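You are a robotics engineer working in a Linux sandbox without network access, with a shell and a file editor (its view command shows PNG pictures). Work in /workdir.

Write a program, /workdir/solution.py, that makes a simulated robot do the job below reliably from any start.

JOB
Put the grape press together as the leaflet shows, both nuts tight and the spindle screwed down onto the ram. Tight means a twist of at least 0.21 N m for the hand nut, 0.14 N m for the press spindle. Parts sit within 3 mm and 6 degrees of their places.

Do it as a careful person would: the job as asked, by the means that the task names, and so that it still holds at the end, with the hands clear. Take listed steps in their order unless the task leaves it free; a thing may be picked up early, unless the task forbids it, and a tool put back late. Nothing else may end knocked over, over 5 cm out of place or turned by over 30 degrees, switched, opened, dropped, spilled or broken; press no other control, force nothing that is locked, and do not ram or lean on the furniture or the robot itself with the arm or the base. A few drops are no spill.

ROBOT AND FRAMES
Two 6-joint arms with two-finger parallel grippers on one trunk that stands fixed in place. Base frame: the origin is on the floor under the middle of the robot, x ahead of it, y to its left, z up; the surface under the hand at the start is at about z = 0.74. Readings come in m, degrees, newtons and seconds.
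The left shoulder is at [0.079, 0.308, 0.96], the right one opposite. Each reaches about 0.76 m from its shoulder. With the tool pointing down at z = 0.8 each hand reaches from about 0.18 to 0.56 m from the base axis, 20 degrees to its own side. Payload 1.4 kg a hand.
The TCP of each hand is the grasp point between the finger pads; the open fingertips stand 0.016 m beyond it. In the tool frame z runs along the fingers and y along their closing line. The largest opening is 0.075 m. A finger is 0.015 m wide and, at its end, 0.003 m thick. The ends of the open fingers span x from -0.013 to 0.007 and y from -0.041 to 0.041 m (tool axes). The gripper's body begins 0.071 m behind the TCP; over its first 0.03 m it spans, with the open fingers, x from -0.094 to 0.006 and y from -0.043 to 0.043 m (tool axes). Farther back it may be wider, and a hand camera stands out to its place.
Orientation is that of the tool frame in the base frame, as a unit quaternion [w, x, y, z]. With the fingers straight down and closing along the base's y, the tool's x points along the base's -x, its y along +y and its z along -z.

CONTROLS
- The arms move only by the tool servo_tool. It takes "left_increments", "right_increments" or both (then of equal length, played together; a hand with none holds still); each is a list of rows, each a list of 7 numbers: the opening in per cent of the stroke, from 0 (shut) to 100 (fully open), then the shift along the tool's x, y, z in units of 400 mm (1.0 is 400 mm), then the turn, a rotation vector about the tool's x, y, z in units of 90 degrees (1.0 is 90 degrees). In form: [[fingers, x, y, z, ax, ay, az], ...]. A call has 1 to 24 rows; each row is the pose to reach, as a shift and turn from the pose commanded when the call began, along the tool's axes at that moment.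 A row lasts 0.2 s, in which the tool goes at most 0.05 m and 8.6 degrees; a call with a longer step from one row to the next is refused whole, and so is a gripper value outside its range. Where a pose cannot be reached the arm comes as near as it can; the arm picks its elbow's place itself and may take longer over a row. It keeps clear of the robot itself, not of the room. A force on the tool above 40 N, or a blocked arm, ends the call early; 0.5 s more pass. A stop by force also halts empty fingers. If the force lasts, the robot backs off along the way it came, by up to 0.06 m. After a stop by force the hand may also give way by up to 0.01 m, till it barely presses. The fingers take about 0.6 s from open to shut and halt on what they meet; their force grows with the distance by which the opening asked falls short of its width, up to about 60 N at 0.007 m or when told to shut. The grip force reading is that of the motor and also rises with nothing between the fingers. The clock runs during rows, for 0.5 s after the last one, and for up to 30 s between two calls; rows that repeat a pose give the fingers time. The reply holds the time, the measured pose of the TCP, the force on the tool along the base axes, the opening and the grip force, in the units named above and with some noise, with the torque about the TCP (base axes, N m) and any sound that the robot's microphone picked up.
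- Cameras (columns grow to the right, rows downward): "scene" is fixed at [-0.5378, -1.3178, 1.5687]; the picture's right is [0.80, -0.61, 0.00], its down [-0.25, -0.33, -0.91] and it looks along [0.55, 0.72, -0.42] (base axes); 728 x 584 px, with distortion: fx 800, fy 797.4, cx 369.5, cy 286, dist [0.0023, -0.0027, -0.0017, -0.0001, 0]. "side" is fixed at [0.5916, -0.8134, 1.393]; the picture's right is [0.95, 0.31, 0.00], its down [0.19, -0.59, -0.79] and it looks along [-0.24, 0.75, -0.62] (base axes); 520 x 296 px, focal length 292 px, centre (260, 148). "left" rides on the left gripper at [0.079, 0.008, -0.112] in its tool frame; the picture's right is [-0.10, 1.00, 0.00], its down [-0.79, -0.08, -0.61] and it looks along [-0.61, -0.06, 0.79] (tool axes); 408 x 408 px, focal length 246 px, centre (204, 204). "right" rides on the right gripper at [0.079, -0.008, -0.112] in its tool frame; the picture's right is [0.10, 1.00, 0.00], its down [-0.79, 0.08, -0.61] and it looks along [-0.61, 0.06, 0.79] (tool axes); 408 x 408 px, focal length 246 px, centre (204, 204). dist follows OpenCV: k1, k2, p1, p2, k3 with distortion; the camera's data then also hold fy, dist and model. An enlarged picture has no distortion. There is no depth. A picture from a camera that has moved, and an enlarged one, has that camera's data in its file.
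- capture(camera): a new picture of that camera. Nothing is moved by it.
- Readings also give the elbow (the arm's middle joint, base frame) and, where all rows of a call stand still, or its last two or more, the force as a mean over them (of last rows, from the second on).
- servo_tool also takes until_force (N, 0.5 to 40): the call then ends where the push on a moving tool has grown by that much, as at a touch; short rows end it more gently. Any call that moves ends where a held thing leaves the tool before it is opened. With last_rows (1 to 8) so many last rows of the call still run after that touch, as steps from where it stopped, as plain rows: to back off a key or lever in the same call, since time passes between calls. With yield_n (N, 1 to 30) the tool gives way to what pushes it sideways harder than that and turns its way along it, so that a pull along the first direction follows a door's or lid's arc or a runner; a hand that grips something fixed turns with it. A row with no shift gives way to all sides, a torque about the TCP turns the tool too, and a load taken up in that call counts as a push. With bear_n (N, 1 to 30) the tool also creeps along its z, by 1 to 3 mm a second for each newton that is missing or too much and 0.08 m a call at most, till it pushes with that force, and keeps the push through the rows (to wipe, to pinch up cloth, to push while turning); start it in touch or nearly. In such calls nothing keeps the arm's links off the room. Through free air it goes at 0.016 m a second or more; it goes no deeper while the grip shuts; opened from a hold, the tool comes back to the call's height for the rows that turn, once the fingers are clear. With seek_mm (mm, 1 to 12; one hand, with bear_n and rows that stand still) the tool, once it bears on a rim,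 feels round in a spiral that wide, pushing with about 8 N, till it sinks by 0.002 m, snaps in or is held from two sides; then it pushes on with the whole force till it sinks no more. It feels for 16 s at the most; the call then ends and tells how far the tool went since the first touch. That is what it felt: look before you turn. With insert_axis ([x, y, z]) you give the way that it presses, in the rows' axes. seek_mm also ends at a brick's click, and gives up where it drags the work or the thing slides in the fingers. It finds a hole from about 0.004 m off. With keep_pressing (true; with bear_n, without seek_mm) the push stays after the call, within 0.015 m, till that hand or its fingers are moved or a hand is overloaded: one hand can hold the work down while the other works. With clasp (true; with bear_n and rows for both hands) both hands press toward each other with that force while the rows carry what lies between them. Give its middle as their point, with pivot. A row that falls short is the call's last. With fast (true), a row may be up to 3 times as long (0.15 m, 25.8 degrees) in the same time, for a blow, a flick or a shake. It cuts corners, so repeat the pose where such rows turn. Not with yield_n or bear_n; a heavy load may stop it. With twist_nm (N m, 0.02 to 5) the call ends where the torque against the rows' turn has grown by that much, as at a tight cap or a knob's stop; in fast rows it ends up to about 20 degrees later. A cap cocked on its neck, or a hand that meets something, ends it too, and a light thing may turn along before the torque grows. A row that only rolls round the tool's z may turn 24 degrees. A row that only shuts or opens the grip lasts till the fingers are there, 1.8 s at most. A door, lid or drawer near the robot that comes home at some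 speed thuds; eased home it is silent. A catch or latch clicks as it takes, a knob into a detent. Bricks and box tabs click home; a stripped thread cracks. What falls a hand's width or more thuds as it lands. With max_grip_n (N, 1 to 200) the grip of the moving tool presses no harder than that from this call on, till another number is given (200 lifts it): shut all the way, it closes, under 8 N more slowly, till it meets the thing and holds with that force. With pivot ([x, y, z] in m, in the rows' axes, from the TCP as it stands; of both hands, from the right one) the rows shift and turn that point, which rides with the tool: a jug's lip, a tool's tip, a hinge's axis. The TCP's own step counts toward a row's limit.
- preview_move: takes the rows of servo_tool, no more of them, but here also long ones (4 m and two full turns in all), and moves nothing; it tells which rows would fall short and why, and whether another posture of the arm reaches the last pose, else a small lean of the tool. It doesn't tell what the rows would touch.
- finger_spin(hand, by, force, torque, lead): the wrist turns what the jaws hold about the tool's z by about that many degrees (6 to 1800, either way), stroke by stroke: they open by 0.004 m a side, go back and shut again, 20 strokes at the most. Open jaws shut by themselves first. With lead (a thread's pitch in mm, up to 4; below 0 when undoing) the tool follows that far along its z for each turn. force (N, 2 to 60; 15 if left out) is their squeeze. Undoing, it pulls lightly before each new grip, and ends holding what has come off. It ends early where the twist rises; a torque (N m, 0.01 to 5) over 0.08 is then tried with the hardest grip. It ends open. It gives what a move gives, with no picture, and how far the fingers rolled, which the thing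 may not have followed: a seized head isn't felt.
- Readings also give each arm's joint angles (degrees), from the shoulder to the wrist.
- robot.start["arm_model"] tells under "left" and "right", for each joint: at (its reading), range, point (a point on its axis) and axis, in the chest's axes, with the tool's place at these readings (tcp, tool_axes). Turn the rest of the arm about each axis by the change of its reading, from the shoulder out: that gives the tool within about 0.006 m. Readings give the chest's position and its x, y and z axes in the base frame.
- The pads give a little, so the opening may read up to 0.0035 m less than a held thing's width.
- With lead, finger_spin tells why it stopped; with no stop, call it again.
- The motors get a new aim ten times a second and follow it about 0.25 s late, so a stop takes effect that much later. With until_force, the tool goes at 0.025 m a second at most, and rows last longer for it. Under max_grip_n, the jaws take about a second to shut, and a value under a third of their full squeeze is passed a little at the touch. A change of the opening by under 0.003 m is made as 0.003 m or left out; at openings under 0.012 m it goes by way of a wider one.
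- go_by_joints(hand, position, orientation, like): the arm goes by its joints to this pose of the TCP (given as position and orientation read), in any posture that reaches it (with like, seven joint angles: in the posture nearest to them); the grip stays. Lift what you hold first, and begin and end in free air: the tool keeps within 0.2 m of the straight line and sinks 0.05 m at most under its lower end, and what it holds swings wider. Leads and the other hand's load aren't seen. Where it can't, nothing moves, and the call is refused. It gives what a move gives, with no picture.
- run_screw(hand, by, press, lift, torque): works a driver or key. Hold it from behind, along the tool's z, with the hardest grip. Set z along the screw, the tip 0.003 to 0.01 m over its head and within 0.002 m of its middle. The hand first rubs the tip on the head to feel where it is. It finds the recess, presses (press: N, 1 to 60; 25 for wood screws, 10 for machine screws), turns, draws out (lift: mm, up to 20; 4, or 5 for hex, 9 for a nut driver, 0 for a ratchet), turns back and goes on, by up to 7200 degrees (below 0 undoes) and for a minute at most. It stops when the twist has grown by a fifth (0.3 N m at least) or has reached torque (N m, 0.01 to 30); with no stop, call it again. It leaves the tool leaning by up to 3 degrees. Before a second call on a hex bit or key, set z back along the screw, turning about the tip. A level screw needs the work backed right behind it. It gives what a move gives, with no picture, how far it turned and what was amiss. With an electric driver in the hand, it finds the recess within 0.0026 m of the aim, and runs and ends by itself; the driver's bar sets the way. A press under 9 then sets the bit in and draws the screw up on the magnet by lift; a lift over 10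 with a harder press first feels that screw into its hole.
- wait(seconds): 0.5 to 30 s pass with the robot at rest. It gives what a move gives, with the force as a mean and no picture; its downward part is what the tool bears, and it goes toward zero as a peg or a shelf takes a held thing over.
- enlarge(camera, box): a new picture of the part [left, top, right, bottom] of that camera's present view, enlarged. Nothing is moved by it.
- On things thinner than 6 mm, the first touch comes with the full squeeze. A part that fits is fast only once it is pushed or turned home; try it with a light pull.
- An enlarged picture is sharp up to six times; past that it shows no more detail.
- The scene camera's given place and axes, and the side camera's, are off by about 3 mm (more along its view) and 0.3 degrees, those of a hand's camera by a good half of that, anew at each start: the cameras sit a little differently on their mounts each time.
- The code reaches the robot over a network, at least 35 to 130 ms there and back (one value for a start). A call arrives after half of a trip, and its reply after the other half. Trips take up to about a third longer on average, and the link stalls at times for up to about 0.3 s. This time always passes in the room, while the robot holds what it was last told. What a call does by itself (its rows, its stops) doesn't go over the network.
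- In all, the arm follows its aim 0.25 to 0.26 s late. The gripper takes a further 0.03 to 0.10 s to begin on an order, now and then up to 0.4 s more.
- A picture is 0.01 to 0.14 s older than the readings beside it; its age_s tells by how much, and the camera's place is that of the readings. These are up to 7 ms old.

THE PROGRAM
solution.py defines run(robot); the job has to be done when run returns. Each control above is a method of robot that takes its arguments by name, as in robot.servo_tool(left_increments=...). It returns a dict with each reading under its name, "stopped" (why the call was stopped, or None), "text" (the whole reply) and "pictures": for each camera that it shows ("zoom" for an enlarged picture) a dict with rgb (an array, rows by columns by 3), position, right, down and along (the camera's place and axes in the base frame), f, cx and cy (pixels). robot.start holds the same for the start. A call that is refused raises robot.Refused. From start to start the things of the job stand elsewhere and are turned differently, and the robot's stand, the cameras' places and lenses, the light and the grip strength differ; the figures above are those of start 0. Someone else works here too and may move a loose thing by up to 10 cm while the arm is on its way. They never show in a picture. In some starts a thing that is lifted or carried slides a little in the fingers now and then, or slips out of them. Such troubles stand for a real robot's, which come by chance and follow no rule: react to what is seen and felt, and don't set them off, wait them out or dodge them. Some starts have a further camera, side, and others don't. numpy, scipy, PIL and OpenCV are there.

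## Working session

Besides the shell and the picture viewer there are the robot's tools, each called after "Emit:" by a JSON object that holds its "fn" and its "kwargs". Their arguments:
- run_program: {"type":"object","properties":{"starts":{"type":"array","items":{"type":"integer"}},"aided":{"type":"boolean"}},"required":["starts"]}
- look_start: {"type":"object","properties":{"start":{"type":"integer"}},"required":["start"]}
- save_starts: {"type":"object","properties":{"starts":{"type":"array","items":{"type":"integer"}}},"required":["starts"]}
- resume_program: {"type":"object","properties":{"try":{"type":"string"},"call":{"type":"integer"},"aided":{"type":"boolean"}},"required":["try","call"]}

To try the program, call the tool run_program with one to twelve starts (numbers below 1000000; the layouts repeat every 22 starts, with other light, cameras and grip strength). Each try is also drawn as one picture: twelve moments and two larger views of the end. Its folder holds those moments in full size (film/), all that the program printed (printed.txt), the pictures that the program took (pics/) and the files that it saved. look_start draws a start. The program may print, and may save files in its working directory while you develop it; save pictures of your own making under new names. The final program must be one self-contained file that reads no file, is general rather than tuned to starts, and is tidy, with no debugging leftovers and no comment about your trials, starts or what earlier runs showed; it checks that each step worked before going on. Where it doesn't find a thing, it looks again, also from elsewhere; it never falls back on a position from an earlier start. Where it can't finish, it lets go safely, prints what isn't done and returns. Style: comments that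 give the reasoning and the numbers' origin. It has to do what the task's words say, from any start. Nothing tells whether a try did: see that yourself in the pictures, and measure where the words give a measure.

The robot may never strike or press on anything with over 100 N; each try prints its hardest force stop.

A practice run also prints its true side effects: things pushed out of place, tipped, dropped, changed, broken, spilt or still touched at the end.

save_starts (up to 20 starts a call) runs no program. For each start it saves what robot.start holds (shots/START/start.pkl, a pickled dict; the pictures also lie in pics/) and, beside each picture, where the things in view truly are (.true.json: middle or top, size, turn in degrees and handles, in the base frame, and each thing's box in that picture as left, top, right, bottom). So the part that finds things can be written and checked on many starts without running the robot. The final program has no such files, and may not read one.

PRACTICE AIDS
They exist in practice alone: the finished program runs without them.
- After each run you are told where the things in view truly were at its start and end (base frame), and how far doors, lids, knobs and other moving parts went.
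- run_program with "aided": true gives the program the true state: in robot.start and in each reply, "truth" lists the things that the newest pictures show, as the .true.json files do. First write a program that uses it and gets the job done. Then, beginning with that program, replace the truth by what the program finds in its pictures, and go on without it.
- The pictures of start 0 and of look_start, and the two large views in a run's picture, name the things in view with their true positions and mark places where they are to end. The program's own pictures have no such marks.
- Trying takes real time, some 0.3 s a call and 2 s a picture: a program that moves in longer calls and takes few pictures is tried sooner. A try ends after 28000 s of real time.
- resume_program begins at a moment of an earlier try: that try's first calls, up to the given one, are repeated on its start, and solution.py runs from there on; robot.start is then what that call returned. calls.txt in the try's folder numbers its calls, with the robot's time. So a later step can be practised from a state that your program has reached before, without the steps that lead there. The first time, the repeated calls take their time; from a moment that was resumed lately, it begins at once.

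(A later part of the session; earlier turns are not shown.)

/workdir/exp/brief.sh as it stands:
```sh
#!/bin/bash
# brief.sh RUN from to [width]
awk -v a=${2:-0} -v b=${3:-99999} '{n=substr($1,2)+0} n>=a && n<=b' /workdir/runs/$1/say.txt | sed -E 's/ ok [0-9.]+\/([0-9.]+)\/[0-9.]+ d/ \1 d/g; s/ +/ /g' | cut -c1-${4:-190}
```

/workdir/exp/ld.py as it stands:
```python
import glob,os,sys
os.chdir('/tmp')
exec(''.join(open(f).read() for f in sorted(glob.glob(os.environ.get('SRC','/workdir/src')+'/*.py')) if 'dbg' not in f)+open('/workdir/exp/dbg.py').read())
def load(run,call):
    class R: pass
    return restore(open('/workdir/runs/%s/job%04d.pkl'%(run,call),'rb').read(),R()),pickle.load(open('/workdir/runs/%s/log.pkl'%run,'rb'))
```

```bash
cd /workdir && cat src/h_plan.py
```

```text
# ---------------------------------------------------------------------------
# Planning: which hand takes a part how, where it changes grip, and how the arm gets there
# ---------------------------------------------------------------------------
ROOM = 20 * MM          # kept on the way
STRAY = 40 * MM         # how far the soft arm may swing off its path at full speed; slower, it strays that much less
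GAP = 12 * MM           # how much wider than a part the fingers open
REACH_IN = 32 * MM      # from this far back the fingers go in straight
REGRIP = 2.5            # the cost of setting a part down and taking it up again


class Surroundings:
    """All that an arm has to keep clear of, leaving out the things in `but`."""

    def __init__(self, world, hand, but=()):
        self.hand = hand
        self.solids = [world.trunk] + [(thing.shape, thing.pose) for thing in world.known(but) if not thing.held]
        other = next(h for h in world.hands if h is not hand)
        self.other = [balls[FINGERS:] for balls in other.arm.balls(other.q, other.arm.opening)]

    def balls(self, q, opening):
        """The arm's balls; those of body and links, which were measured more coarsely, are made larger."""
        centres, radii = self.hand.arm.balls(q, opening)
        return centres, radii + np.where(np.arange(len(radii)) < FINGERS, 0, radii / 5)

    @staticmethod
    def distance(centres, radii, solids, most=1.5 * ROOM):
        """The least distance of each set of balls from the solids, up to `most`."""
        least = np.full(centres.shape[:-1], most)
        radii = np.broadcast_to(radii, least.shape)
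        for shape, pose in solids:
            local = apply(inv(pose), centres)
            near = np.maximum(shape.bounds[0] - local, local - shape.bounds[1]).max(axis=-1) < radii + least
            least[near] = np.minimum(least[near], shape.distance(local[near]) - radii[near])
        return least.min(axis=-1)

    def clearance(self, q, opening, held=None, most=1.5 * ROOM):
        """How far the arm and what it holds are from everything else, for a stack of postures."""
        centres, radii = self.balls(q, opening)
        apart = (lengths(centres[:, FINGERS:, None] - self.other[0]) - self.other[1]).min(axis=-1) - radii[FINGERS:]
        if held:
            T = self.hand.arm.tool(q) @ held.local
            centres = np.concatenate([centres, held.shape.skin @ T[:, :3, :3].swapaxes(1, 2) + T[:, None, :3, 3]], axis=1)
            radii = np.r_[radii, np.zeros(len(held.shape.skin))]
        return np.minimum.reduce([self.distance(centres, radii, self.solids, most), apart.min(axis=-1), self.hand.arm.folded(q),
                                  (centres[..., 2] - radii).min(axis=-1) - TABLE])

    def opening(self, tool, width):
        """The opening that gives the fingers the most room on their way in to a pose."""
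        q = self.hand.arm.joints(np.array([tool @ shift(0, 0, -back) for back in np.linspace(0, REACH_IN, 5)]))
        openings = np.minimum(width + GAP * np.array([0.7, 1, 1.3, 1.6, 2]), STROKE)
        rooms = [self.distance(*(part[..., :FINGERS, :] if part.ndim > 1 else part[:FINGERS] for part in self.balls(q, opening)),
                               self.solids).min() - opening / 20 for opening in openings]
        return openings[np.argmax(rooms)]

    def exposure(self, points):
        """What it would cost to lose a part there: more from higher up, over other things, and toward the trunk."""
        crowd = sum(np.exp(-(lengths((points - apply(pose, shape.middle))[..., :2]) / (0.7 * shape.radius + 0.03)) ** 2)
                    for shape, pose in self.solids[1:])
        return (points[..., 2] - TABLE) / 0.1 + crowd + 3 * ramp(points[..., 0], 0.24, 0.17)

    def detours(self, ends):
        """Postures round the way between two others: with the arm drawn back, and with the tool higher or aside."""
        arm, between = self.hand.arm, np.linspace(*ends, 5)
        raised = [q + np.array([0, -back, fold, back - fold - tip, 0, 0]) * DEG
                  for q in between[::2] for back in (6, 14, 28, 45) for fold in (-12, 5, 25) for tip in (0, 20)]
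        tools = arm.tool(between)
        low, high = sorted(tools[[0, -1], 2, 3])
        asides = [0 * X] + [(0.12 if heading % 90 else 0.07) * radial(heading) for heading in range(0, 360, 45)]
        aside = arm.joints(np.array([shift(*way + Z * (height - T[2, 3])) @ T for T in tools for way in asides
                                     for height in (low + 0.015, (low + high) / 2 + 0.03, high + 0.015, high + 0.08)]))
        return np.vstack([self.hand.within_range(np.array(raised), 3 * DEG), aside[slack(aside - self.hand.offset) > 4 * DEG]])

    def path(self, goal, opening, held=None):
        """Postures to go through from the present one to the goal. Parts are carried low and over the bare table."""
        arm, ends = self.hand.arm, np.array([self.hand.q, goal])
        nodes = np.vstack([ends, self.detours(ends)])
        tight, places = self.clearance(ends, opening, held), arm.tool(ends)[:, :3, 3]

        def clear(q, room):
            # Next to its ends the way may be as narrow as they are.
            away = lengths(arm.tool(q)[:, None, :3, 3] - places)
            return self.clearance(q, opening, held) > np.minimum(room, (tight - 1.5 * MM + 0.15 * away).min(axis=1))

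        for room in (ROOM, ROOM / 2):
            free = nodes[clear(nodes, room)]
            apart = lengths((free[:, None] - free) * [1, 1, 1, 0.6, 0.5, 0.3])
            costs = apart + 0.2
            if held:
                middles = (arm.tool(free) @ held.local)[:, :3] @ np.r_[held.shape.middle, 1]
                legs = middles - middles[:, None]
                costs += 1.2 * lengths(legs) * sum(self.exposure(middles[:, None] + share * legs) for share in (0.125, 0.375, 0.625, 0.875))
            tried = set()
            while len(tried) < 800:
                total, before = shortest_path(costs, indices=0, return_predecessors=True)
                if total[1] == np.inf:
                    break
                way = [1]
                while way[0]:
                    way.insert(0, before[way[0]])
                legs = [leg for leg in zip(way, way[1:]) if leg not in tried]
                if not legs:
                    return list(free[way[1:]])
                i, j = legs[0]
                tried.add((i, j))
                if not clear(np.linspace(free[i], free[j], 3 + int(norm(free[j] - free[i]) / (2.5 * DEG))), room).all():
                    costs[i, j] = costs[j, i] = np.inf
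                    # Legs that begin and end near these two postures are likely to be blocked as well.
                    alike = np.outer(*np.exp(-(apart[[i, j]] / 0.35) ** 2))
                    costs += 0.8 * (alike + alike.T)
        raise Trouble(f"the {arm.side} arm finds no clear way")

    def paced(self, start, goal, opening, held):
        """Runs of postures a row apart, one run to a call: easing in and out, and slower where there is less room."""
        q = np.linspace(start, goal, 41)
        steps = row_lengths(self.hand.arm.tool(q))
        room = self.clearance((q[1:] + q[:-1]) / 2, opening, held, 2.5 * STRAY)
        along = np.cumsum(steps) - steps / 2
        # The pace changes by 0.12 of the full speed from row to row; it is down well before a narrow spot.
        paces = np.r_[np.clip(room / (2.5 * STRAY), 0.18, 0.6 if held else 0.9), 0.15, 0.15]
        paces = np.sqrt(paces ** 2 + 0.24 * np.abs(along[:, None] - np.r_[along, 0, steps.sum()])).min(axis=1)
        times = np.r_[0, np.cumsum(steps / paces + 1e-6)]
        if times[-1] > MOST_ROWS - 3:
            middle = q[np.searchsorted(times, times[-1] / 2)]
            return self.paced(start, middle, opening, held) + self.paced(middle, goal, opening, held)
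        shares = np.interp(np.linspace(0, times[-1], math.ceil(times[-1]) + 1)[1:], times, np.linspace(0, 1, 41))
        return [start + shares[:, None] * (goal - start)]


class Planner:
    def __init__(self, world):
        self.world = world

    def rate(self, hand, thing, place, grips, roughly=False, spare=1.0, planned=()):
        """The cost of each grip on the thing at a place, for each of its equal turns; inf where it won't do.

        `roughly` asks only whether the arm reaches; `spare` scales the margins asked for; `planned` are
        places to count as filled.
        """
        tools = place.pose @ thing.kind.turns @ np.array([grip.pose for grip in grips])[:, None]
        # The pads are to lie beside the part, not over and under it; only the large parts stand far enough off the table for more.
        askew = np.abs(tools[..., 2, 1])
        costs = np.where(askew < (0.8 if thing.kind in (HALF, BAR) else 0.6), 4 * askew + [[grip.cost] for grip in grips], np.inf)
        fit = np.nonzero(costs < np.inf)
        # The empty hand comes and goes along its fingers, the part along the place's way.
        poses = [tools[fit] @ shift(0, 0, -back) for back in ((0,) if roughly else (0, 0.4 * REACH_IN, REACH_IN))]
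        poses += [shift(*stop) @ tools[fit] for stop in place.way[:1 if roughly else None]]
        q = hand.arm.joints(np.stack(poses, axis=1))
        loose = slack(q - hand.offset).min(axis=1)
        # A stretched arm is softer, a nearly straight one bobs up and down, and a wrist bent far sideways follows less well.
        stretch = ramp(q[:, 0, 2], 75 * DEG, LOWEST[2]) + (q[:, 0, 4] / HIGHEST[4]) ** 2
        stretch += 2 * place.guided * ramp(q[..., 2].min(axis=1), 38 * DEG, 28 * DEG)
        own = np.where(loose > spare * 2.5 * DEG, stretch + 2 * ramp(loose, 14 * DEG, 2.5 * DEG) ** 2, np.inf)
        if not roughly:
            around = Surroundings(self.world, hand, [thing])
            around.solids += [(other.kind.shape, other.pose) for other in planned]
            widths = np.array([grip.width for grip in grips])[fit[0]]
            for width in set(widths):
                some = (widths == width) & (own < np.inf)
                centres, radii = around.balls(q[some], width + GAP)
                room = np.minimum(around.distance(centres, radii, around.solids), hand.arm.folded(q[some])).min(axis=1, initial=1)
                # The open fingers also have to get past the part itself, which looks the same at every turn.
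                itself = around.distance(centres[:, :3], radii, [(thing.shape, place.pose)]).min(axis=1, initial=1)
                # A lean that is a little off takes the camera and the body much farther off than the fingers.
                table = (centres[:, 0, :, 2] - radii - 6 * MM * (np.arange(len(radii)) >= FINGERS)).min(axis=1, initial=1) - TABLE
                own[some] += np.where(np.minimum.reduce([room, itself, table]) > (spare - 0.5) * 3 * MM,
                                      3 * ramp(room, 14 * MM, 0) ** 2 + 2 * ramp(itself, 4.5 * MM, 1.5 * MM)
                                      + 1.5 * ramp(table, 2.5 * MM, 0), np.inf)
            own += 6 * self.world.behind_trunk(hand, poses[2], apply(place.pose, thing.shape.middle))
            if place.owner:
                landmarks = apply(place.owner.root.pose, place.owner.root.shape.skin[:60])
                own += 2 * ramp(self.world.cameras[hand].shows(shift(*place.way[-1]) @ tools[fit], landmarks), 0.15, 0)
        if place.guided and thing.kind is SPINDLE:
            # From above, its knob hides its tip.
            eyes = (inv(place.pose) @ tools[fit] @ self.world.cameras[hand].local)[:, :3, 3]
            own += 5 * ramp(unit(eyes)[:, 2], math.cos(29 * DEG), math.cos(17 * DEG))
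        costs[fit] += own
        # What has failed here before is shunned: that hand a little, and that very grip more.
        failed = [grip for who, grip, spot in thing.setbacks if who is hand and norm(spot - place.pose[:3, 3]) < 0.06]
        return costs + [[len(failed) + 2.5 * failed.count(grip.square)] for grip in grips]

    def spare_places(self, thing):
        """Where the thing can be set down between grips: in its holder, or on the table amid the things' places."""
        kind, others = thing.kind, self.world.known([thing])
        places = [rack for rack in self.world.racks
                  if rack.kind is kind and rack.owner.known and self.world.sitter(rack) in (None, thing)]
        points = np.vstack(self.world.trodden + [apply(other.pose, other.shape.skin) for other in self.world.known() if not other.held])
        table = cv2.convexHull(points[points[:, 2] < TABLE + 0.03, :2].astype(np.float32))
        cells = np.array([(x, y, 0) for x in np.arange(0.22, 0.66, 0.035) for y in np.arange(-0.45, 0.75, 0.035)
                          if cv2.pointPolygonTest(table, (float(x), float(y)), True) > 0.6 * kind.shape.radius])
        solids = [(other.shape, other.pose) for other in others]
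        for rest, wobble in kind.layings:
            for pose in kind.lying(30, [rest]):
                room = Surroundings.distance(apply(pose, kind.shape.skin[:60]) + cells[:, None], 0, solids)
                places += [Socket(None, kind, shift(*cell) @ pose, wobble=wobble) for cell in cells[room > ROOM]]
        if thing.held and not thing.home.owner and Surroundings.distance(apply(thing.home.pose, kind.shape.skin), 0, solids) > 0:
            places.append(thing.home)
        return places

    def haven(self, thing, shunned=()):
        """The nearest spare place, away from the `shunned` things, where the hand can set down what it holds; or None."""
        def cost(place):
            near = sum(ramp(norm((place.pose[:3, 3] - other.middle)[:2]) - other.shape.radius, 0.16, 0.08) for other in shunned)
            return norm(gap(thing.pose, place.pose)[:3]) + place.wobble + near / 2

        places = sorted(self.spare_places(thing), key=cost)
        # Where the fingertips stand out beyond the part, it has to be let go a little above the table.
        raised = [Socket(None, thing.kind, shift(0, 0, 6 * MM) @ place.pose, wobble=place.wobble) for place in places if not place.owner]
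        options = itertools.chain(((place, 0.4) for place in places + raised), [(thing.home, 0.15)])
        return next((place for place, spare in options
                     if self.rate(thing.parent, thing, place, [thing.grip], spare=spare).min() < np.inf), None)

    def takes(self, thing, spare):
        """For each hand and grip: the cost of taking the thing where it is, and the Grip to go in with."""
        place, grips, found = thing.place, thing.kind.grips, []
        for hand in self.world.hands:
            found += zip(self.rate(hand, thing, place, grips, spare=spare).min(axis=1), grips)
        if min(cost for cost, _ in found) > 4:
            for k, (hand, grip) in enumerate(itertools.product(self.world.hands, grips)):
                costs = self.rate(hand, thing, place, grip.makeshifts, spare=0.6 * spare).min(axis=1) + 1
                if costs.min() < found[k][0]:
                    found[k] = costs.min(), grip.makeshifts[costs.argmin()]
        if place.wobble == TOTTERS:
            # An awkward try would knock it over, perhaps out of reach.
            found = [(max(cost, 3 * cost - 10), grip) for cost, grip in found]
        # A part that lies on top of it would be lifted along and fall.
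        lifted = apply(thing.pose, thing.shape.skin) + np.array([5, 12, 22])[:, None, None] * MM * Z
        pinned = Surroundings.distance(lifted, 0, [(other.shape, other.pose) for other in self.world.loose([thing])]).min() < -1 * MM
        return [(cost + 10 * pinned, grip) for cost, grip in found]

    def easiest(self, thing):
        """The cost, the hand and the Grip of the best way to take a thing."""
        holds = zip(self.takes(thing, 1), itertools.product(self.world.hands, thing.kind.grips))
        return min(((cost, hand, grip) for (cost, grip), (hand, _) in holds), key=lambda take: take[0])

    def blocker(self, thing):
        """A loose part that makes this one so hard to take that it is better moved first, or None."""
        best, least = None, min(self.easiest(thing)[0], 25)
        for other in self.world.loose([thing]) if least > 2 * REGRIP else ():
            if norm(other.middle - thing.middle) < 0.12 + other.shape.radius + thing.shape.radius:
                other.found = False
                cost = self.easiest(thing)[0] + REGRIP
                other.found = True
                if cost < least and (cost := cost + self.easiest(other)[0] / 2) < least:
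                    best, least = other, cost
        return best

    def route(self, thing, goal, spare=1.0):
        """The first leg of the best way to the goal: the hand, its Grip, the place to go to, and the whole cost."""
        kind, hands = thing.kind, self.world.hands
        holds = list(itertools.product(hands, kind.grips))
        if thing.held:
            first = [(np.inf, None)] * len(holds) + [(0, thing.grip)]
            holds.append((thing.parent, thing.grip))
        else:
            first = self.takes(thing, spare)

        def row(place, roughly):
            costs = [self.rate(hand, thing, place, kind.grips, roughly, spare).min(axis=1) for hand in hands]
            if thing.held:
                # A part that is in the hand already is worth narrower margins.
                costs.append(self.rate(thing.parent, thing, place, [holds[-1][1]], roughly, 0.4 * spare).min(axis=1))
            detour = sum(norm((place.pose - end.pose)[:2, 3]) for end in (thing, goal)) - norm((thing.pose - goal.pose)[:2, 3])
            return np.concatenate(costs) + (place is not goal) * (REGRIP + place.wobble + 1.5 * detour) / 2

        taking = np.array([cost for cost, _ in first])
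        places, costs = [goal], row(goal, False)[None]
        if (taking + costs[0]).min() > taking.min() + costs[0].min() + REGRIP or np.isinf(taking + costs[0]).all():
            # Letting it fall over helps only a part that lies the wrong way up.
            upset = all(abs((thing.home if thing.held else thing).pose[2, 2] - rest[2, 2]) > 0.3 for rest in kind.rests)
            places += [place for place in self.spare_places(thing) if upset or place.wobble < TOPPLES]
            costs = np.array([costs[0]] + [row(place, True) for place in places[1:]])
        # Places are checked for room only once the best way leads through them.
        checked = np.arange(len(places)) == 0
        # Once a part has fallen over, the way is planned afresh.
        last = checked | [place.wobble == TOPPLES for place in places]
        while True:
            onward, steps = np.where(last, 0, np.inf), []
            for _ in range(3):
                totals = costs + onward[:, None]
                by_hold = totals.min(axis=0)
                steps.append((totals.argmin(axis=0), (costs + by_hold).argmin(axis=1)))
                onward = np.where(last, 0, (costs + by_hold).min(axis=1))
            hold, total = (taking + by_hold).argmin(), (taking + by_hold).min()
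            if total == np.inf:
                raise Trouble(f"no hand gets the {kind.name} to its place")
            way = [steps[-1][0][hold]]
            for next_place, next_hold in steps[-2::-1]:
                way.append(way[-1] if last[way[-1]] else next_place[next_hold[way[-1]]])
            if checked[way].all():
                return holds[hold][0], first[hold][1], places[way[0]], total
            for k in way:
                if not checked[k]:
                    costs[k], checked[k] = row(places[k], False), True
            # The longer the search, the more an unchecked place has to promise.
            costs[~checked] += 0.01

    def strokes(self, thing, thread):
        """The hand, the Grip and the turns to go through, clockwise, that screw a knob down in few and easy strokes."""
        kind, options = thing.kind, []
        wide = [Grip(grip.pose, min(grip.width + GAP, STROKE - GAP), grip.cost) for grip in kind.grips
                if grip.width > 0.03 and grip.pose[2, 2] < -0.3]
        ends = [Socket(None, kind, kind.stance(pose), [(0, 0, 0)]) for pose in (thing.pose, thread.pose)]
        for hand in self.world.hands:
            costs = np.maximum(*[self.rate(hand, thing, place, wide) for place in ends])
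            for (grip, row), first, count in itertools.product(zip(wide, costs), range(len(kind.turns)), range(3, 14)):
                run = first - np.arange(count)
                options.append((row[run].mean() + 12 / (count - 1), hand, grip, run * math.tau / len(kind.turns)))
        cost, *best = min(options, key=lambda option: option[0])
        if cost == np.inf:
            raise Trouble(f"no hand can turn the {kind.name}")
        return best
```

```bash
cd /workdir && exp/brief.sh 041_start100 540 600 170; echo ------; exp/brief.sh 041_start95 388 514 200 | grep -v "settle\|travel"
```

```text
[541] study pan 0.90 d0.3, tube 0.92 d0.1, z:pan 0.85 d0.1, z:tube 0.99 d0.0 miss(1.4 1.4 162.4|0.0 -0.4 -0.0) err[ 0.4 -0.6 -1.1] t0
[543] settle (-0.1 -1.6 -1.4|-0.2 0.3 -0.1) 2 (-0.2 -0.8 -0.8|0.2 0.1 -0.0)
[546] creep [ 0. 0. 10.8] 3 lag 0.6 (-0.2 -0.4 0.6|0.1 0.1 -0.1)
[552] creep [0. 0. 6.] 2 lag 1.1 (1.9 -0.7 1.1|-0.3 -0.6 -0.1)
[552] lower True (1.9 -0.7 0.1|-0.3 -0.6 -0.1)
[557] study pan 0.83 d1.7, tube 0.87 d1.1, z:pan 0.92 d0.1, z:tube 0.91 d0.1 miss(1.3 -1.8 -0.1|-0.6 -0.2 -0.0) err[ 1.4 -1.1 -0.6] t0
[558] SURVEY missing []
[558] GOAL spacer tube
[558] SURVEY missing []
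[558] PICK left spacer tube at [197.9 553.7 813.5] cost 0.3 t=733
[561] travel 3 (1.2 -0.4 0.2|-0.3 0.2 -0.0)
[563] study tube 0.87 d0.5, z:tube 0.92 d0.3 tilt0
[564] settle (0.6 0.2 -1.0|0.3 -0.2 -0.0) 0 (0.6 0.2 -1.0|0.3 -0.2 -0.0)
[566] study tube 0.89 d0.1, z:tube 0.93 d0.1 tilt0
[566] settle (1.0 0.9 -0.6|0.4 -0.0 -0.1) 0 (1.0 0.9 -0.6|0.4 -0.0 -0.1)
[567] settle (0.2 0.5 -1.3|0.4 -0.2 0.1) 0 (0.2 0.5 -1.3|0.4 -0.2 0.1)
[572] study tube 0.93 d1.2, z:tube 0.93 d0.4 tilt1
[572] held (2.4 -0.1 0.9|-0.1 1.1 0.1) open 17.9 tilt 30
[572] PUT left spacer tube pan [313. 142.9 753. ] t=754
[574] travel 2 (0.7 -1.0 -1.8|-0.0 0.1 -0.2)
[576] study pan 0.92 d2.6, tube 0.88 d0.2, z:pan 0.95 d0.3, z:tube 0.92 d0.2 miss(2.0 0.7 184.1|0.1 -0.2 -0.0) err[ 0.4 -0.8 -0.4] t0
[577] settle (1.0 -0.1 -2.3|0.1 0.1 0.0) 0 (1.0 -0.1 -2.3|0.1 0.1 0.0)
[579] study pan 0.92 d0.6, tube 0.85 d0.2, z:pan 0.88 d0.1, z:tube 0.94 d0.1 miss(-0.9 1.7 170.9|0.0 -0.1 -0.0) err[ 0.4 -0.9 -0.6] t0
[582] creep [0. 0. 8.] 3 lag -0.9 (0.3 -0.7 -0.9|0.1 -0.0 -0.1)
[584] study pan 0.92 d0.3, tube 0.86 d0.2, z:pan 0.93 d0.1, z:tube 0.93 d0.1 miss(-0.3 -0.1 159.7|0.1 -0.0 0.0) err[ 0.6 -1.4 -0.8] t0
[587] creep [ 0. 0. 10.8] 3 lag -1.5 (-0.5 -0.6 -1.5|0.2 0.2 -0.0)
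[591] lower False (3.2 -1.5 35.5|-1.0 -1.4 -0.1)
[593] TROUBLE something holds the left arm up
[595] SURVEY missing []
[595] GOAL spacer tube
[595] PUT left spacer tube None [255. 180. 740.] t=788
[596] STOP stopped in row 13 (left hand): the force on the tool passed its limit at 43 N (the readings are from after the stop); the commanded pose is now the measured on
[596] TROUBLE the left arm was stopped: stopped in row 13 (left hand): the force on the tool passed its limit at 43 N (the readings are from after the stop); the commande
[598] SURVEY missing []
[598] GOAL spacer tube
[598] PUT left spacer tube None [255. 110. 740.] t=819
[600] STOP stopped in row 8 (left hand): the force on the tool passed its limit at 48 N (the readings are from after the stop); the commanded pose is now the measured one
[600] TROUBLE the left arm was stopped: stopped in row 8 (left hand): the force on the tool passed its limit at 48 N (the readings are from after the stop); the commanded
------
[388] study pan 0.91 d0.1, dish 1.00 d0.0, z:pan 0.86 d0.0, z:dish 1.00 d0.0 miss(0.4 -0.0 -0.4|-0.0 -0.1 0.0) err[-0.5 0.1 -0.9] t0
[388] DISH False 0.4 0.4 1.3
[388] SURVEY missing []
[388] GOAL ram
[388] SURVEY missing []
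[388] PICK right ram at [ 371.9 -188.6 790.2] cost 0.1 t=637
[392] study ram 0.94 d0.9, z:ram 0.88 d0.1 tilt0
[398] study ram 0.95 d0.2, z:ram 0.85 d0.1 tilt0
[403] study ram 0.88 d0.5, z:ram 0.83 d0.3 tilt0
[403] held (0.7 0.3 2.1|-0.2 0.3 0.0) open 30.2 tilt 9
[403] PUT right ram pan [331.3 71.9 756.9] t=657
[407] study pan 0.93 d3.3, ram 0.91 d0.0, z:pan 0.94 d0.1, z:ram 0.85 d0.1 miss(2.7 -3.9 99.0|-0.1 -0.0 -0.0) err[-1. -0.3 -0.1] t0
[410] study pan 0.95 d1.0, ram 0.91 d0.1, z:pan 0.95 d0.1, z:ram 0.85 d0.1 miss(1.2 -3.0 90.7|0.0 0.1 -0.0) err[-0.6 -0.9 -0.4] t0
[415] study pan 0.94 d1.1, ram 0.97 d0.0, z:pan 0.88 d0.1, z:ram 0.96 d0.1 miss(-0.8 0.5 24.5|0.0 0.0 -0.0) err[-1.1 -0.6 -0.6] t0
[418] creep [ 0. 0. 10.] 3 lag -0.1 (0.0 -0.9 -0.1|-0.1 -0.0 -0.2)
[420] study pan 0.90 d1.3, ram 0.98 d0.1, z:pan 0.86 d0.1, z:ram 0.96 d0.1 miss(-1.5 -0.1 14.7|-0.2 0.2 -0.0) err[-0.6 -0.3 -0.4] t0
[429] creep [ 0.1 0. 14.8] 5 lag -0.8 (-0.1 -1.1 -0.8|-0.1 0.1 -0.2)
[431] study pan 0.89 d0.3, ram 0.92 d0.0, z:pan 0.83 d0.1, z:ram 0.94 d0.0 miss(-0.2 -1.0 0.5|-0.0 0.2 -0.0) err[-1.2 -1. -0.6] t0
[441] study pan 0.92 d0.4, ram 0.93 d2.6, z:pan 0.82 d0.1, z:ram 0.92 d0.7 miss(2.5 -1.6 1.1|-0.1 -0.0 -0.0) err[-1.7 -1. 1. ] t0
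[444] PICK left ram at [334.4 71. 807.2] cost 0.0 t=707
[448] study ram 0.94 d0.3, z:ram 0.92 d0.2 tilt0
[451] study ram 0.92 d0.1, z:ram 0.93 d0.0 tilt0
[453] PUT left ram pan [331.2 71.5 757. ] t=721
[455] study pan 0.91 d0.4, ram 0.96 d0.3, z:pan 0.90 d0.0, z:ram 0.95 d0.6 miss(3.1 0.3 -0.6|0.2 -0.1 -0.0) err[-0.3 -0.4 -0.7] t0
[456] creep [ 2.5 -0.8 -1.8] 1 lag 0.4 (0.4 1.2 -0.6|0.1 -0.0 0.4)
[458] study pan 0.97 d0.9, ram 0.96 d0.2, z:pan 0.96 d0.1, z:ram 0.97 d0.1 miss(-0.4 -0.3 -0.9|-0.3 -0.1 0.0) err[ 0.1 -1. -1. ] t0
[466] study pan 0.95 d0.8, ram 0.93 d1.9, z:pan 0.83 d0.1, z:ram 0.88 d0.1 miss(-0.5 0.0 0.6|-0.1 0.3 0.0) err[1.2 0.5 0.5] t0
[467] SURVEY missing []
[467] SURVEY missing []
[471] study pan 0.98 d1.4, stap 0.96 d2.0, z:pan no 0.01/0.00/0.00 d0.0, z:stap 0.96 d1.1 miss(2.2 -1.5 0.4|0.0 0.1 -0.2) err[ 1.2 -0.7 -1. ] t0
[473] study pan 0.99 d0.1, stap no 0.35/0.95/0.86 d0.0, z:pan 1.00 d0.1, z:stap 1.00 d0.6 miss(-0.0 -0.0 0.1|0.1 -0.0 -1.2) err[-0.2 -0.6 -1.2] t0
[475] study pan 0.98 d0.1, z:pan 0.96 d0.0 miss(0.1 -0.1 -0.4|-0.0 -0.1 0.0) err[ 2.4 -2.4 -0.9] t0
[475] PICK left basket half at [295.1 69.8 795.6] cost 0.3 t=742
[479] study half 0.91 d0.1, z:half 0.92 d0.1 tilt0
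[482] study half 0.91 d0.2, z:half 0.92 d0.0 tilt0
[484] PUT left basket half pan [331.2 72. 752.9] t=758
[486] study pan 0.96 d0.3, half 0.88 d0.4, z:pan 0.99 d0.1, z:half 0.92 d0.0 miss(2.9 -0.6 -0.5|-0.0 -0.2 -1.8) err[ 0.1 -1.1 -1.9] t0
[488] creep [-3.5 2. -1.5] 2 lag 1.5 (-1.5 1.0 0.3|0.1 0.4 0.0)
[490] study pan 0.97 d1.3, half 0.86 d0.0, z:pan 0.98 d0.1, z:half 0.94 d0.0 miss(2.9 -0.1 0.7|-0.0 -0.4 -0.2) err[ 0.5 -0.5 -1.6] t0
[495] study pan 0.98 d0.7, half 0.88 d0.1, z:pan 0.98 d0.1, z:half 0.93 d0.0 miss(1.9 -0.3 0.7|-0.1 -0.3 -0.0) err[ 0.5 -0.3 -1.7] t0
[505] study pan 0.94 d0.7, half 0.93 d0.8, z:pan 0.95 d0.1, z:half 0.95 d0.2 miss(0.5 -1.8 -0.3|-0.2 0.0 0.2) err[ 0.3 -0.8 -0.8] t0
[506] DISH True 0.2 0.4 1.8
[506] SURVEY missing []
[506] SURVEY missing []
[510] study pan 0.97 d1.2, stap 0.98 d2.6, z:pan no 0.01/0.00/0.00 d0.0, z:stap 0.98 d0.4 miss(-0.1 -2.0 0.4|-0.0 0.0 -4.3) err[ 0.4 -0.9 -1. ] t0
[512] study pan 0.97 d0.2, stap no 0.36/1.00/0.86 d0.0, z:pan 1.00 d0.0, z:stap 1.00 d0.5 miss(0.1 -0.4 0.1|0.2 -0.0 0.3) err[-0.4 -0.1 -1.3] t0
[514] study pan 0.97 d0.1, z:pan 0.95 d0.0 miss(0.1 -0.1 -0.4|-0.0 -0.1 0.0) err[ 2.4 -2.4 -0.9] t0
[514] DISH False 0.2 0.9 1.8
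[514] SURVEY missing []
[514] GOAL spacer tube
[514] SURVEY missing []
[514] PICK left spacer tube at [326.3 401.7 812.2] cost 0.3 t=782
```

```bash
cd /workdir && cat exp/calls.py | head -30; python3 exp/calls.py 041_start100 right 582 600 2>&1 | cut -c1-170;  python3 exp/calls.py 041_start100 left 582 600 2>&1 | cut -c1-170; for r in runs/040_* runs/041_*; do echo -n "$r "; grep -c "PUT.*ram" $r/say.txt; done | paste - - -
```

```text
# calls.py RUN side from to
import sys; a=sys.argv[1:]
exec(open('/workdir/exp/ld.py').read())
L=pickle.load(open('/workdir/runs/%s/log.pkl'%a[0],'rb')); side=a[1]; ch=Chain(side,[0,0,.96])
calls=[l.split() for l in open('/workdir/runs/%s/calls.txt'%a[0])]
ref=[int(l[1:l.index(']')]) for l in open('/workdir/runs/%s/say.txt'%a[0]) if 'REFUSED' in l]
nums=[n for n in range(1,len(L)+len(ref)+1) if n not in ref]
for i,(n,k,r) in zip(nums,L):
    if int(a[2])<=i<=int(a[3]) and side+'_position' in r:
        print(i,n[:5],np.array(r[side+'_position'])*1000,np.array(r[side+'_ft_force']),ch.joints(read_pose(r,side))/DEG,'%.1f'%(r[side+'_opening']*1000),' '.join(l for l in r['text'].splitlines() if ':' not in l or len(l)>70)[:int(a[4]) if len(a)>4 else 110])
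582 go_by [ 140.3 -460.9 1030.9] [ 0.   0.2 -0.2] [-62.9 -15.2 105.2  83.4   1.7   3.8] 42.9 
585 go_by [ 140.3 -460.9 1030.9] [ 0.3  0.2 -0.6] [-62.9 -15.2 105.2  83.4   1.7   3.8] 42.9 
586 go_by [ 140.3 -460.9 1030.9] [ 0.6 -1.2 -0.4] [-62.9 -15.2 105.2  83.4   1.7   3.8] 42.9 
587 go_by [ 140.3 -460.9 1030.9] [ 1.2 -0.6 -0.2] [-62.9 -15.2 105.2  83.4   1.7   3.8] 42.9 
588 servo [ 140.3 -460.8 1030.9] [-0.1 -0.8  0.5] [-62.8 -15.2 105.2  83.4   1.7   3.8] 42.9 
589 servo [ 140.2 -460.8 1030.8] [ 0.6 -0.3  0.4] [-62.9 -15.2 105.3  83.4   1.7   3.7] 42.9 
590 servo [ 140.2 -460.8 1030.8] [ 0.9 -0.8 -0.2] [-62.9 -15.2 105.3  83.4   1.7   3.7] 42.9 
591 servo [ 140.2 -460.8 1030.8] [ 0.2 -0.1  0.4] [-62.9 -15.2 105.3  83.4   1.7   3.7] 42.9 chest axes: [[1.0, 0.0, 0.0007], [0.0, 1.0, -0.0001], [-0.0007, 0.0001, 1.0]]
592 servo [ 140.2 -460.7 1030.8] [ 0.1  0.  -0.1] [-62.9 -15.3 105.3  83.4   1.7   3.8] 42.9 
593 servo [ 140.2 -460.7 1030.8] [-0.2 -0.6  0.9] [-62.9 -15.1 105.2  83.5   1.6   3.7] 42.9 chest axes: [[1.0, 0.0, -0.0003], [0.0, 1.0, -0.0002], [0.0003, 0.0002, 1.0]]
594 go_by [ 140.1 -460.7 1030.8] [0.7 0.2 0.7] [-62.9 -15.1 105.2  83.5   1.6   3.7] 42.9 chest axes: [[1.0, 0.0, -0.0001], [0.0, 1.0, -0.0001], [0.0001, 0.0001, 1.0]]
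595 servo [ 140.1 -460.7 1030.8] [ 0.  -0.9 -1. ] [-62.9 -15.1 105.2  83.5   1.6   3.7] 42.9 chest axes: [[1.0, 0.0, -0.0001], [0.0, 1.0, -0.0001], [0.0001, 0.0001, 1.0]]
596 servo [ 139.9 -460.8 1030.8] [-0.9 -0.5 -0.7] [-63.  -15.1 105.2  83.5   1.6   3.6] 42.9 stopped in row 13 (left hand): the force on the tool passed its limit at 43 N
597 go_by [ 139.9 -460.8 1030.8] [-1.  -0.3 -0.1] [-63.  -15.1 105.2  83.5   1.6   3.5] 42.9 
598 servo [ 139.9 -460.8 1030.8] [-0.3 -0.5 -0.3] [-63.  -15.1 105.2  83.5   1.6   3.5] 42.9 
599 servo [ 139.9 -460.8 1030.8] [-0.2 -0.9  0. ] [-63.  -15.1 105.2  83.5   1.6   3.6] 42.9 
600 servo [ 139.9 -460.9 1030.8] [ 0.5 -0.4 -0.7] [-63.  -15.1 105.2  83.5   1.6   3.6] 42.9 stopped in row 8 (left hand): the force on the tool passed its limit at 48 N 
582 go_by [ 304.7  134.8 1014.9] [-0.8 -1.  -0.6] [-32.6 -11.4 108.8  54.    3.9   4.9] 17.9 
585 go_by [ 304.4  134.9 1014.2] [ 1.2 -0.4  0.5] [-32.3 -11.5 109.   53.8   4.3   4.9] 17.9 
586 go_by [ 304.2  136.7 1009.9] [-0.1  0.   0.7] [-32.3 -12.2 110.8  52.4   4.    5. ] 17.9 
587 go_by [ 304.   135.2 1003.3] [-0.6  0.4  0. ] [-32.5 -11.6 111.5  51.7   3.9   4.8] 17.9 
588 servo [304.8 135.1 971.8] [ 1.1 -0.9  0.5] [-32.4 -11.9 119.1  43.9   4.1   4.8] 17.9 
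589 servo [304.5 134.8 933.3] [0.3 0.1 0.6] [-32.6 -10.4 126.7  35.1   3.9   5. ] 17.9 
590 servo [305.5 134.6 897.8] [ 0.9 -0.5  1.2] [-32.4  -7.9 133.1  26.    4.2   4.9] 9.6 
591 servo [306.7 133.8 890.1] [-12.8   9.5  30.7] [-32.3  -8.1 135.7  22.    4.3   4.9] 9.6 chest axes: [[1.0, 0.0, 0.0007], [0.0, 1.0, -0.0001], [-0.0007, 0.0001, 1.0]]
592 servo [306.2 133.4 894.8] [  1.4  -2.  -10.4] [-32.4  -9.  135.5  22.6   4.4   5. ] 9.6 
593 servo [271.8 149.6 966. ] [ -1.    2.3 -27.9] [-32.   -6.2 113.   59.1   6.2   3.5] 9.9 chest axes: [[1.0, 0.0, -0.0003], [0.0, 1.0, -0.0002], [0.0003, 0.0002, 1.0]]
594 go_by [252.7 159.4 944.4] [ -1.6   0.  -17.7] [-31.9  -3.9 115.8  60.9   6.7   2.4] 9.9 chest axes: [[1.0, 0.0, -0.0001], [0.0, 1.0, -0.0001], [0.0001, 0.0001, 1.0]]
595 servo [252.7 159.5 944.3] [ -2.1   0.6 -17. ] [-31.9  -3.8 115.8  61.    6.7   2.4] 9.6 chest axes: [[1.0, 0.0, -0.0001], [0.0, 1.0, -0.0001], [0.0001, 0.0001, 1.0]]
596 servo [221.8 165.4 906.5] [-2.8  0.2  2.3] [-27.2 -23.8 141.6  41.3  22.9  27.8] 9.9 stopped in row 13 (left hand): the force on the tool passed its limit at 43 N (th
597 go_by [222.1 164.6 907.1] [-0.9  0.3  0.4] [-27.4 -23.6 141.4  41.4  22.9  27.9] 9.9 
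598 servo [222.2 164.7 907.1] [-1.1 -0.6 -0.2] [-27.4 -23.7 141.5  41.3  22.9  28. ] 9.9 
599 servo [222.2 166.5 907.7] [ 0.7 -3.4 -9.2] [-27.4 -23.9 141.3  41.9  22.3  28.3] 9.9 
600 servo [222.3 161.9 898.3] [1.7 0.6 0.9] [-37.6 -19.7 139.5  40.8   6.5  11.5] 9.6 stopped in row 8 (left hand): the force on the tool passed its limit at 48 N (the re
runs/040_start66 1	runs/040_start69 1	runs/040_start70 1
runs/040_start71 1	runs/040_start72 1	runs/040_start73 1
runs/040_start74 1	runs/040_start75 1	runs/040_start76 1
runs/040_start78 3	runs/040_start79 1	runs/040_start90 1
runs/041_start100 1	runs/041_start112 1	runs/041_start80 3
runs/041_start81 2	runs/041_start82 1	runs/041_start83 1
runs/041_start84 2	runs/041_start85 1	runs/041_start88 1
runs/041_start89 1	runs/041_start94 1	runs/041_start95 2
```

```bash
cd /workdir && exp/brief.sh 041_start95 420 475 200 | cut -c1-200 | sed -E 's/study.*miss/miss/'; python3 exp/calls.py 041_start95 right 428 440 0 | cut -c1-130;  for r in 041_start80 041_start81 041_start84 040_start78; do echo == $r; a=$(grep -m1 "PUT.*ram" runs/$r/say.txt | sed -E 's/\[([0-9]+)\].*/\1/'); exp/brief.sh $r $((a+15)) $((a+70)) 200 | sed -E 's/study.*miss/miss/' | grep -v "study\|travel\|SURVEY" | head -24; done
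```

```text
[420] miss(-1.5 -0.1 14.7|-0.2 0.2 -0.0) err[-0.6 -0.3 -0.4] t0
[424] settle (1.2 0.0 1.3|0.2 -0.2 -0.0) 4 (0.3 -0.6 1.0|0.2 -0.2 -0.4)
[429] creep [ 0.1 0. 14.8] 5 lag -0.8 (-0.1 -1.1 -0.8|-0.1 0.1 -0.2)
[431] miss(-0.2 -1.0 0.5|-0.0 0.2 -0.0) err[-1.2 -1. -0.6] t0
[437] settle (-0.2 0.9 0.7|0.1 -0.2 -0.0) 6 (-0.6 0.3 -2.1|0.1 0.1 -0.1)
[441] miss(2.5 -1.6 1.1|-0.1 -0.0 -0.0) err[-1.7 -1. 1. ] t0
[444] travel 2 (0.0 2.5 1.2|-0.0 -0.3 1.0)
[444] PICK left ram at [334.4 71. 807.2] cost 0.0 t=707
[446] travel 2 (1.6 0.4 -0.7|-0.5 -0.2 0.0)
[448] study ram 0.94 d0.3, z:ram 0.92 d0.2 tilt0
[449] settle (-0.6 0.2 0.4|0.1 0.1 0.1) 0 (-0.6 0.2 0.4|0.1 0.1 0.1)
[451] study ram 0.92 d0.1, z:ram 0.93 d0.0 tilt0
[451] settle (-0.5 0.5 0.2|0.1 0.2 -0.0) 0 (-0.5 0.5 0.2|0.1 0.2 -0.0)
[452] settle (0.7 -0.1 0.5|0.0 0.1 0.0) 0 (0.7 -0.1 0.5|0.0 0.1 0.0)
[453] PUT left ram pan [331.2 71.5 757. ] t=721
[455] miss(3.1 0.3 -0.6|0.2 -0.1 -0.0) err[-0.3 -0.4 -0.7] t0
[456] creep [ 2.5 -0.8 -1.8] 1 lag 0.4 (0.4 1.2 -0.6|0.1 -0.0 0.4)
[458] miss(-0.4 -0.3 -0.9|-0.3 -0.1 0.0) err[ 0.1 -1. -1. ] t0
[462] settle (-0.5 0.0 2.1|-0.2 -0.1 -0.2) 4 (0.0 0.6 -1.3|0.0 -0.1 0.2)
[466] miss(-0.5 0.0 0.6|-0.1 0.3 0.0) err[1.2 0.5 0.5] t0
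[467] SURVEY missing []
[467] SURVEY missing []
[469] travel 2 (-1.1 -2.1 1.8|-0.4 -0.3 -0.8)
[471] miss(2.2 -1.5 0.4|0.0 0.1 -0.2) err[ 1.2 -0.7 -1. ] t0
[473] miss(-0.0 -0.0 0.1|0.1 -0.0 -1.2) err[-0.2 -0.6 -1.2] t0
[475] miss(0.1 -0.1 -0.4|-0.0 -0.1 0.0) err[ 2.4 -2.4 -0.9] t0
[475] PICK left basket half at [295.1 69.8 795.6] cost 0.3 t=742
428 go_by [329.8  96.4 855. ] [ 1.4  0.7 -0.9] [55.3 47.1 66.  52.4 -1.2  0.9] 30.2 
429 go_by [331.5  95.  853.9] [-0.1  0.7 -1.3] [55.  47.  66.5 52.  -1.1  0.9] 30.2 
432 go_by [332.4  98.  858. ] [-0.8 -0.7 -2.7] [55.2 46.9 65.7 52.2 -1.1  0.9] 30.2 
433 go_by [331.9  95.1 852.5] [0.3 1.3 2.6] [54.9 47.1 66.7 51.7 -1.3  0.9] 30.2 
434 go_by [330.8  95.1 855.2] [ 0.1 -0.1 -2.7] [55.1 46.8 66.4 52.2 -1.1  0.9] 30.2 
435 go_by [333.1  96.6 854.4] [-0.5 -1.9 -1.2] [55.  47.  66.3 51.7 -1.   1. ] 30.2 
436 go_by [330.2  94.2 853.7] [ 1.8  2.1 -1.6] [55.1 46.6 67.2 51.7 -1.1  0.9] 30.2 
437 go_by [332.4  95.3 856.8] [-1.1 -3.1 -1.3] [55.  46.9 66.  52.4 -0.9  0.8] 30.2 
438 servo [332.9  95.1 856.9] [-1.3 -0.6 -0.9] [55.  46.9 65.9 52.5 -1.   0.7] 42.0 
439 servo [328.9  89.2 888.1] [-0.4  0.4  0. ] [54.9 44.2 63.6 57.8 -1.1  0.7] 42.0 
== 041_start80
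[447] miss(-0.6 -0.4 16.1|-0.2 0.2 0.0) err[0.7 0. 0. ] t0
[452] creep [ 0. -0. 14.8] 5 lag 0.1 (-1.7 -0.6 0.1|-0.2 0.1 0.2)
[454] miss(-0.6 -1.3 1.3|-0.2 -0.0 0.0) err[ 0.1 0.3 -0.8] t0
[457] settle (1.0 0.6 -0.1|0.2 -0.1 -0.2) 3 (-0.2 -0.3 -0.7|-0.2 -0.1 -0.0)
[461] miss(-1.8 1.2 0.5|-0.1 0.0 0.0) err[0.4 0. 0.4] t0
[462] PICK right ram at [413.7 -87.2 806.9] cost 0.0 t=633
[469] settle (1.2 -0.1 0.1|0.0 -0.2 0.3) 0 (1.2 -0.1 0.1|0.0 -0.2 0.3)
[471] settle (1.8 0.9 0.4|-0.0 -0.4 0.3) 0 (1.8 0.9 0.4|-0.0 -0.4 0.3)
[472] settle (1.0 -0.1 -0.2|-0.0 -0.1 0.2) 0 (1.0 -0.1 -0.2|-0.0 -0.1 0.2)
[473] PUT right ram pan [414.6 -89.1 756.9] t=657
[475] miss(-1.7 -1.1 -0.4|-0.3 -0.0 0.0) err[ 0.4 0.2 -0.5] t0
[477] creep [-2.8 1.9 -1.6] 2 lag 0.7 (-0.8 0.3 0.2|0.2 -0.1 -0.1)
[479] miss(1.0 0.6 1.5|0.2 0.4 0.0) err[ 1.2 2. -1.6] t3
[484] settle (1.1 -1.3 -0.4|0.5 0.1 -0.3) 5 (0.1 -0.0 -0.5|-0.1 -0.1 -0.1)
[488] miss(-3.1 2.2 0.7|-0.0 0.7 0.0) err[0.4 0.8 0.6] t0
[489] PICK right ram at [414.1 -92.7 807. ] cost 0.0 t=671
[495] settle (-0.5 2.1 -1.1|0.1 0.1 0.3) 2 (-0.7 0.2 -0.2|0.1 0.1 0.2)
[497] settle (-1.4 1.1 -0.5|0.3 0.1 0.2) 0 (-1.4 1.1 -0.5|0.3 0.1 0.2)
[499] settle (1.1 0.6 -1.1|0.1 -0.3 -0.0) 1 (0.7 0.5 -0.6|0.2 -0.2 -0.0)
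[500] PUT right ram pan [414.3 -88.2 756.9] t=683
== 041_start81
[543] miss(0.2 -0.1 16.2|0.1 0.0 -0.0) err[-0.6 -0.4 -0.9] t0
[548] creep [ 0. 0.1 14.8] 5 lag 0.3 (-0.1 -0.1 0.3|0.0 -0.1 -0.0)
[550] miss(-0.2 -0.8 1.4|-0.2 -0.2 -0.0) err[-0.8 -0.5 -0.7] t1
[554] miss(-1.4 -2.7 1.1|0.2 -0.0 -0.0) err[-0.1 0.5 1. ] t0
[555] PICK left ram at [287.5 332. 806.7] cost 0.0 t=927
[562] settle (0.5 0.9 1.7|0.3 -0.1 -0.1) 0 (0.5 0.9 1.7|0.3 -0.1 -0.1)
[564] settle (0.5 1.2 1.8|0.4 -0.2 -0.0) 0 (0.5 1.2 1.8|0.4 -0.2 -0.0)
[566] settle (0.7 1.0 1.7|0.3 -0.1 0.2) 1 (0.8 0.6 1.3|0.2 -0.2 0.1)
[567] PUT left ram pan [286.1 334.4 756.6] t=954
[569] miss(-1.1 -2.4 0.4|0.1 -0.3 -0.0) err[-0.6 -0.7 0.3] t0
[570] creep [ 0.6 -3.2 -0.8] 1 lag 0.1 (0.4 0.1 -0.5|-0.0 -0.0 0.3)
[572] miss(-0.9 -1.2 0.2|-0.2 0.0 -0.0) err[-0.4 -0.9 0.1] t0
[575] settle (1.2 0.4 1.0|0.2 -0.1 -0.1) 3 (-0.1 0.3 0.2|0.0 -0.1 0.2)
[579] miss(0.5 0.3 0.9|-0.4 0.4 -0.0) err[-0.5 -0.6 0.8] t0
[584] miss(-0.3 0.8 -0.1|-0.3 0.2 0.4) err[-0.3 -0.6 -1.5] t0
[586] miss(0.5 -1.1 0.0|-0.1 -0.0 0.5) err[-1. 0.1 -1.4] t0
[588] miss(-0.1 0.0 0.4|-0.0 -0.1 -0.0) err[ 0.2 0.5 -0.1] t0
[588] DISH False 0.1 0.4 0.2
[588] GOAL spacer tube
== 041_start84
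[355] miss(-1.5 -1.4 14.2|-0.2 0.2 0.0) err[ 0.6 0.3 -0.9] t0
[357] settle (1.1 1.2 1.8|0.2 -0.2 -0.0) 2 (-0.0 -0.2 0.1|-0.1 0.1 0.0)
[362] creep [ 0. 0. 14.8] 5 lag 0.2 (-0.6 0.4 0.2|0.1 0.0 0.1)
[364] miss(-0.2 -1.0 1.3|-0.2 0.0 0.0) err[ 0.4 -0.1 -0.8] t0
[370] settle (0.2 0.8 -0.1|0.2 -0.0 0.0) 6 (0.0 1.0 -0.4|0.1 0.0 0.1)
[374] miss(-1.8 -1.1 -0.1|0.1 -0.0 -0.0) err[ 0.8 0.6 -0.2] t0
[377] PICK left ram at [424.1 32.4 806.5] cost 0.2 t=554
[382] settle (-0.1 -0.5 -0.6|-0.2 -0.1 -0.1) 0 (-0.1 -0.5 -0.6|-0.2 -0.1 -0.1)
[384] settle (0.0 -0.3 -0.9|-0.2 -0.1 -0.1) 0 (0.0 -0.3 -0.9|-0.2 -0.1 -0.1)
[387] settle (0.6 -1.4 1.1|-0.5 -0.4 0.1) 2 (0.7 -0.7 1.0|-0.3 -0.2 -0.0)
[388] PUT left ram pan [425.7 34. 756.7] t=570
[390] miss(-1.5 -1.6 -0.6|-0.6 -0.1 -0.0) err[ 0.5 0.5 -0.8] t0
[391] creep [-0.9 -0.6 -1.9] 1 lag 0.6 (-0.4 2.2 -1.2|0.5 0.2 -0.1)
[393] miss(0.1 3.2 0.4|0.7 0.1 -0.0) err[ 0.6 -0.3 -0.7] t1
[394] settle (1.0 -1.9 0.8|-0.5 -0.4 0.3) 1 (-0.3 -0.4 0.8|0.1 -0.2 0.3)
[396] miss(-0.3 0.6 -0.1|0.2 0.1 -0.0) err[ 0.5 -0.3 -1.2] t0
[400] miss(-0.4 0.7 -0.6|0.0 0.1 -0.0) err[ 0.8 -0.5 -0.7] t0
[404] miss(0.7 0.1 0.5|-0.1 0.1 0.1) err[ 1.2 0.3 -0.9] t0
[406] miss(0.7 -0.6 0.3|-0.2 -0.1 -0.0) err[ 0.7 1.1 -1.1] t0
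[408] miss(-0.5 1.0 -0.4|0.1 0.1 0.0) err[ 0.2 0.4 -0.9] t0
[408] DISH False 1.1 0.6 0.4
[408] GOAL spacer tube
[408] PICK left spacer tube at [403.9 481. 812.5] cost 0.4 t=586
== 040_start78
[343] settle (1.3 0.8 0.4|0.4 -0.2 -0.3) 0 (1.3 0.8 0.4|0.4 -0.2 -0.3)
[345] miss(-0.1 1.5 23.6|-0.3 0.5 0.0)
[347] settle (2.8 0.0 2.7|0.5 -0.6 0.1) 1 (1.2 0.9 2.0|0.2 -0.3 -0.2)
[349] miss(-1.8 0.3 3.0|-0.2 0.6 0.0)
[351] creep [0. 0. 7.] 2 lag 2.7 (1.1 1.2 2.7|0.3 -0.2 0.0)
[351] lower True (1.1 1.2 1.7|0.3 -0.2 0.0)
[356] miss(2.7 0.2 1.2|0.2 -0.3 0.0)
[359] PICK left ram at [326.7 -28.3 791.1] cost 0.0 t=539
[366] settle (1.3 0.3 -1.4|-0.0 -0.1 -0.0) 0 (1.3 0.3 -1.4|-0.0 -0.1 -0.0)
[369] settle (3.3 1.8 -1.3|-0.1 0.0 0.3) 1 (1.5 -1.1 1.7|-0.4 -0.3 0.2)
[372] settle (-0.8 0.9 -1.5|0.2 -0.0 -0.1) 2 (-0.8 0.6 0.9|0.3 0.2 -0.0)
[376] held (0.2 -0.1 1.2|-0.4 -0.0 0.0) open 30.4 tilt 1
[376] PUT left ram pan [408.3 149.9 756.6] t=563
[381] miss(-2.3 -1.6 100.5|-0.4 0.4 0.0) err[-0.2 -0.4 -1.6] t1
[382] settle (0.2 0.2 -1.9|0.2 0.1 -0.2) 0 (0.2 0.2 -1.9|0.2 0.1 -0.2)
[384] miss(-0.6 -0.1 93.8|-0.1 0.2 0.0) err[-0.2 -0.4 -1.3] t0
[385] settle (-0.3 1.0 -1.0|0.2 -0.2 0.2) 0 (-0.3 1.0 -1.0|0.2 -0.2 0.2)
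[387] miss(-0.7 -0.5 26.7|-0.0 0.3 0.0) err[ 0.1 -0.8 -1.4] t0
[390] creep [ 0.1 0. 10. ] 3 lag 0.7 (0.2 -0.6 0.7|0.0 0.1 0.3)
[392] miss(0.2 -0.2 16.5|0.0 0.1 0.0) err[-0.7 -1. -1.6] t0
[397] creep [ 0.1 0. 14.8] 5 lag -0.8 (-0.3 -0.2 -0.8|-0.1 -0.1 -0.2)
```

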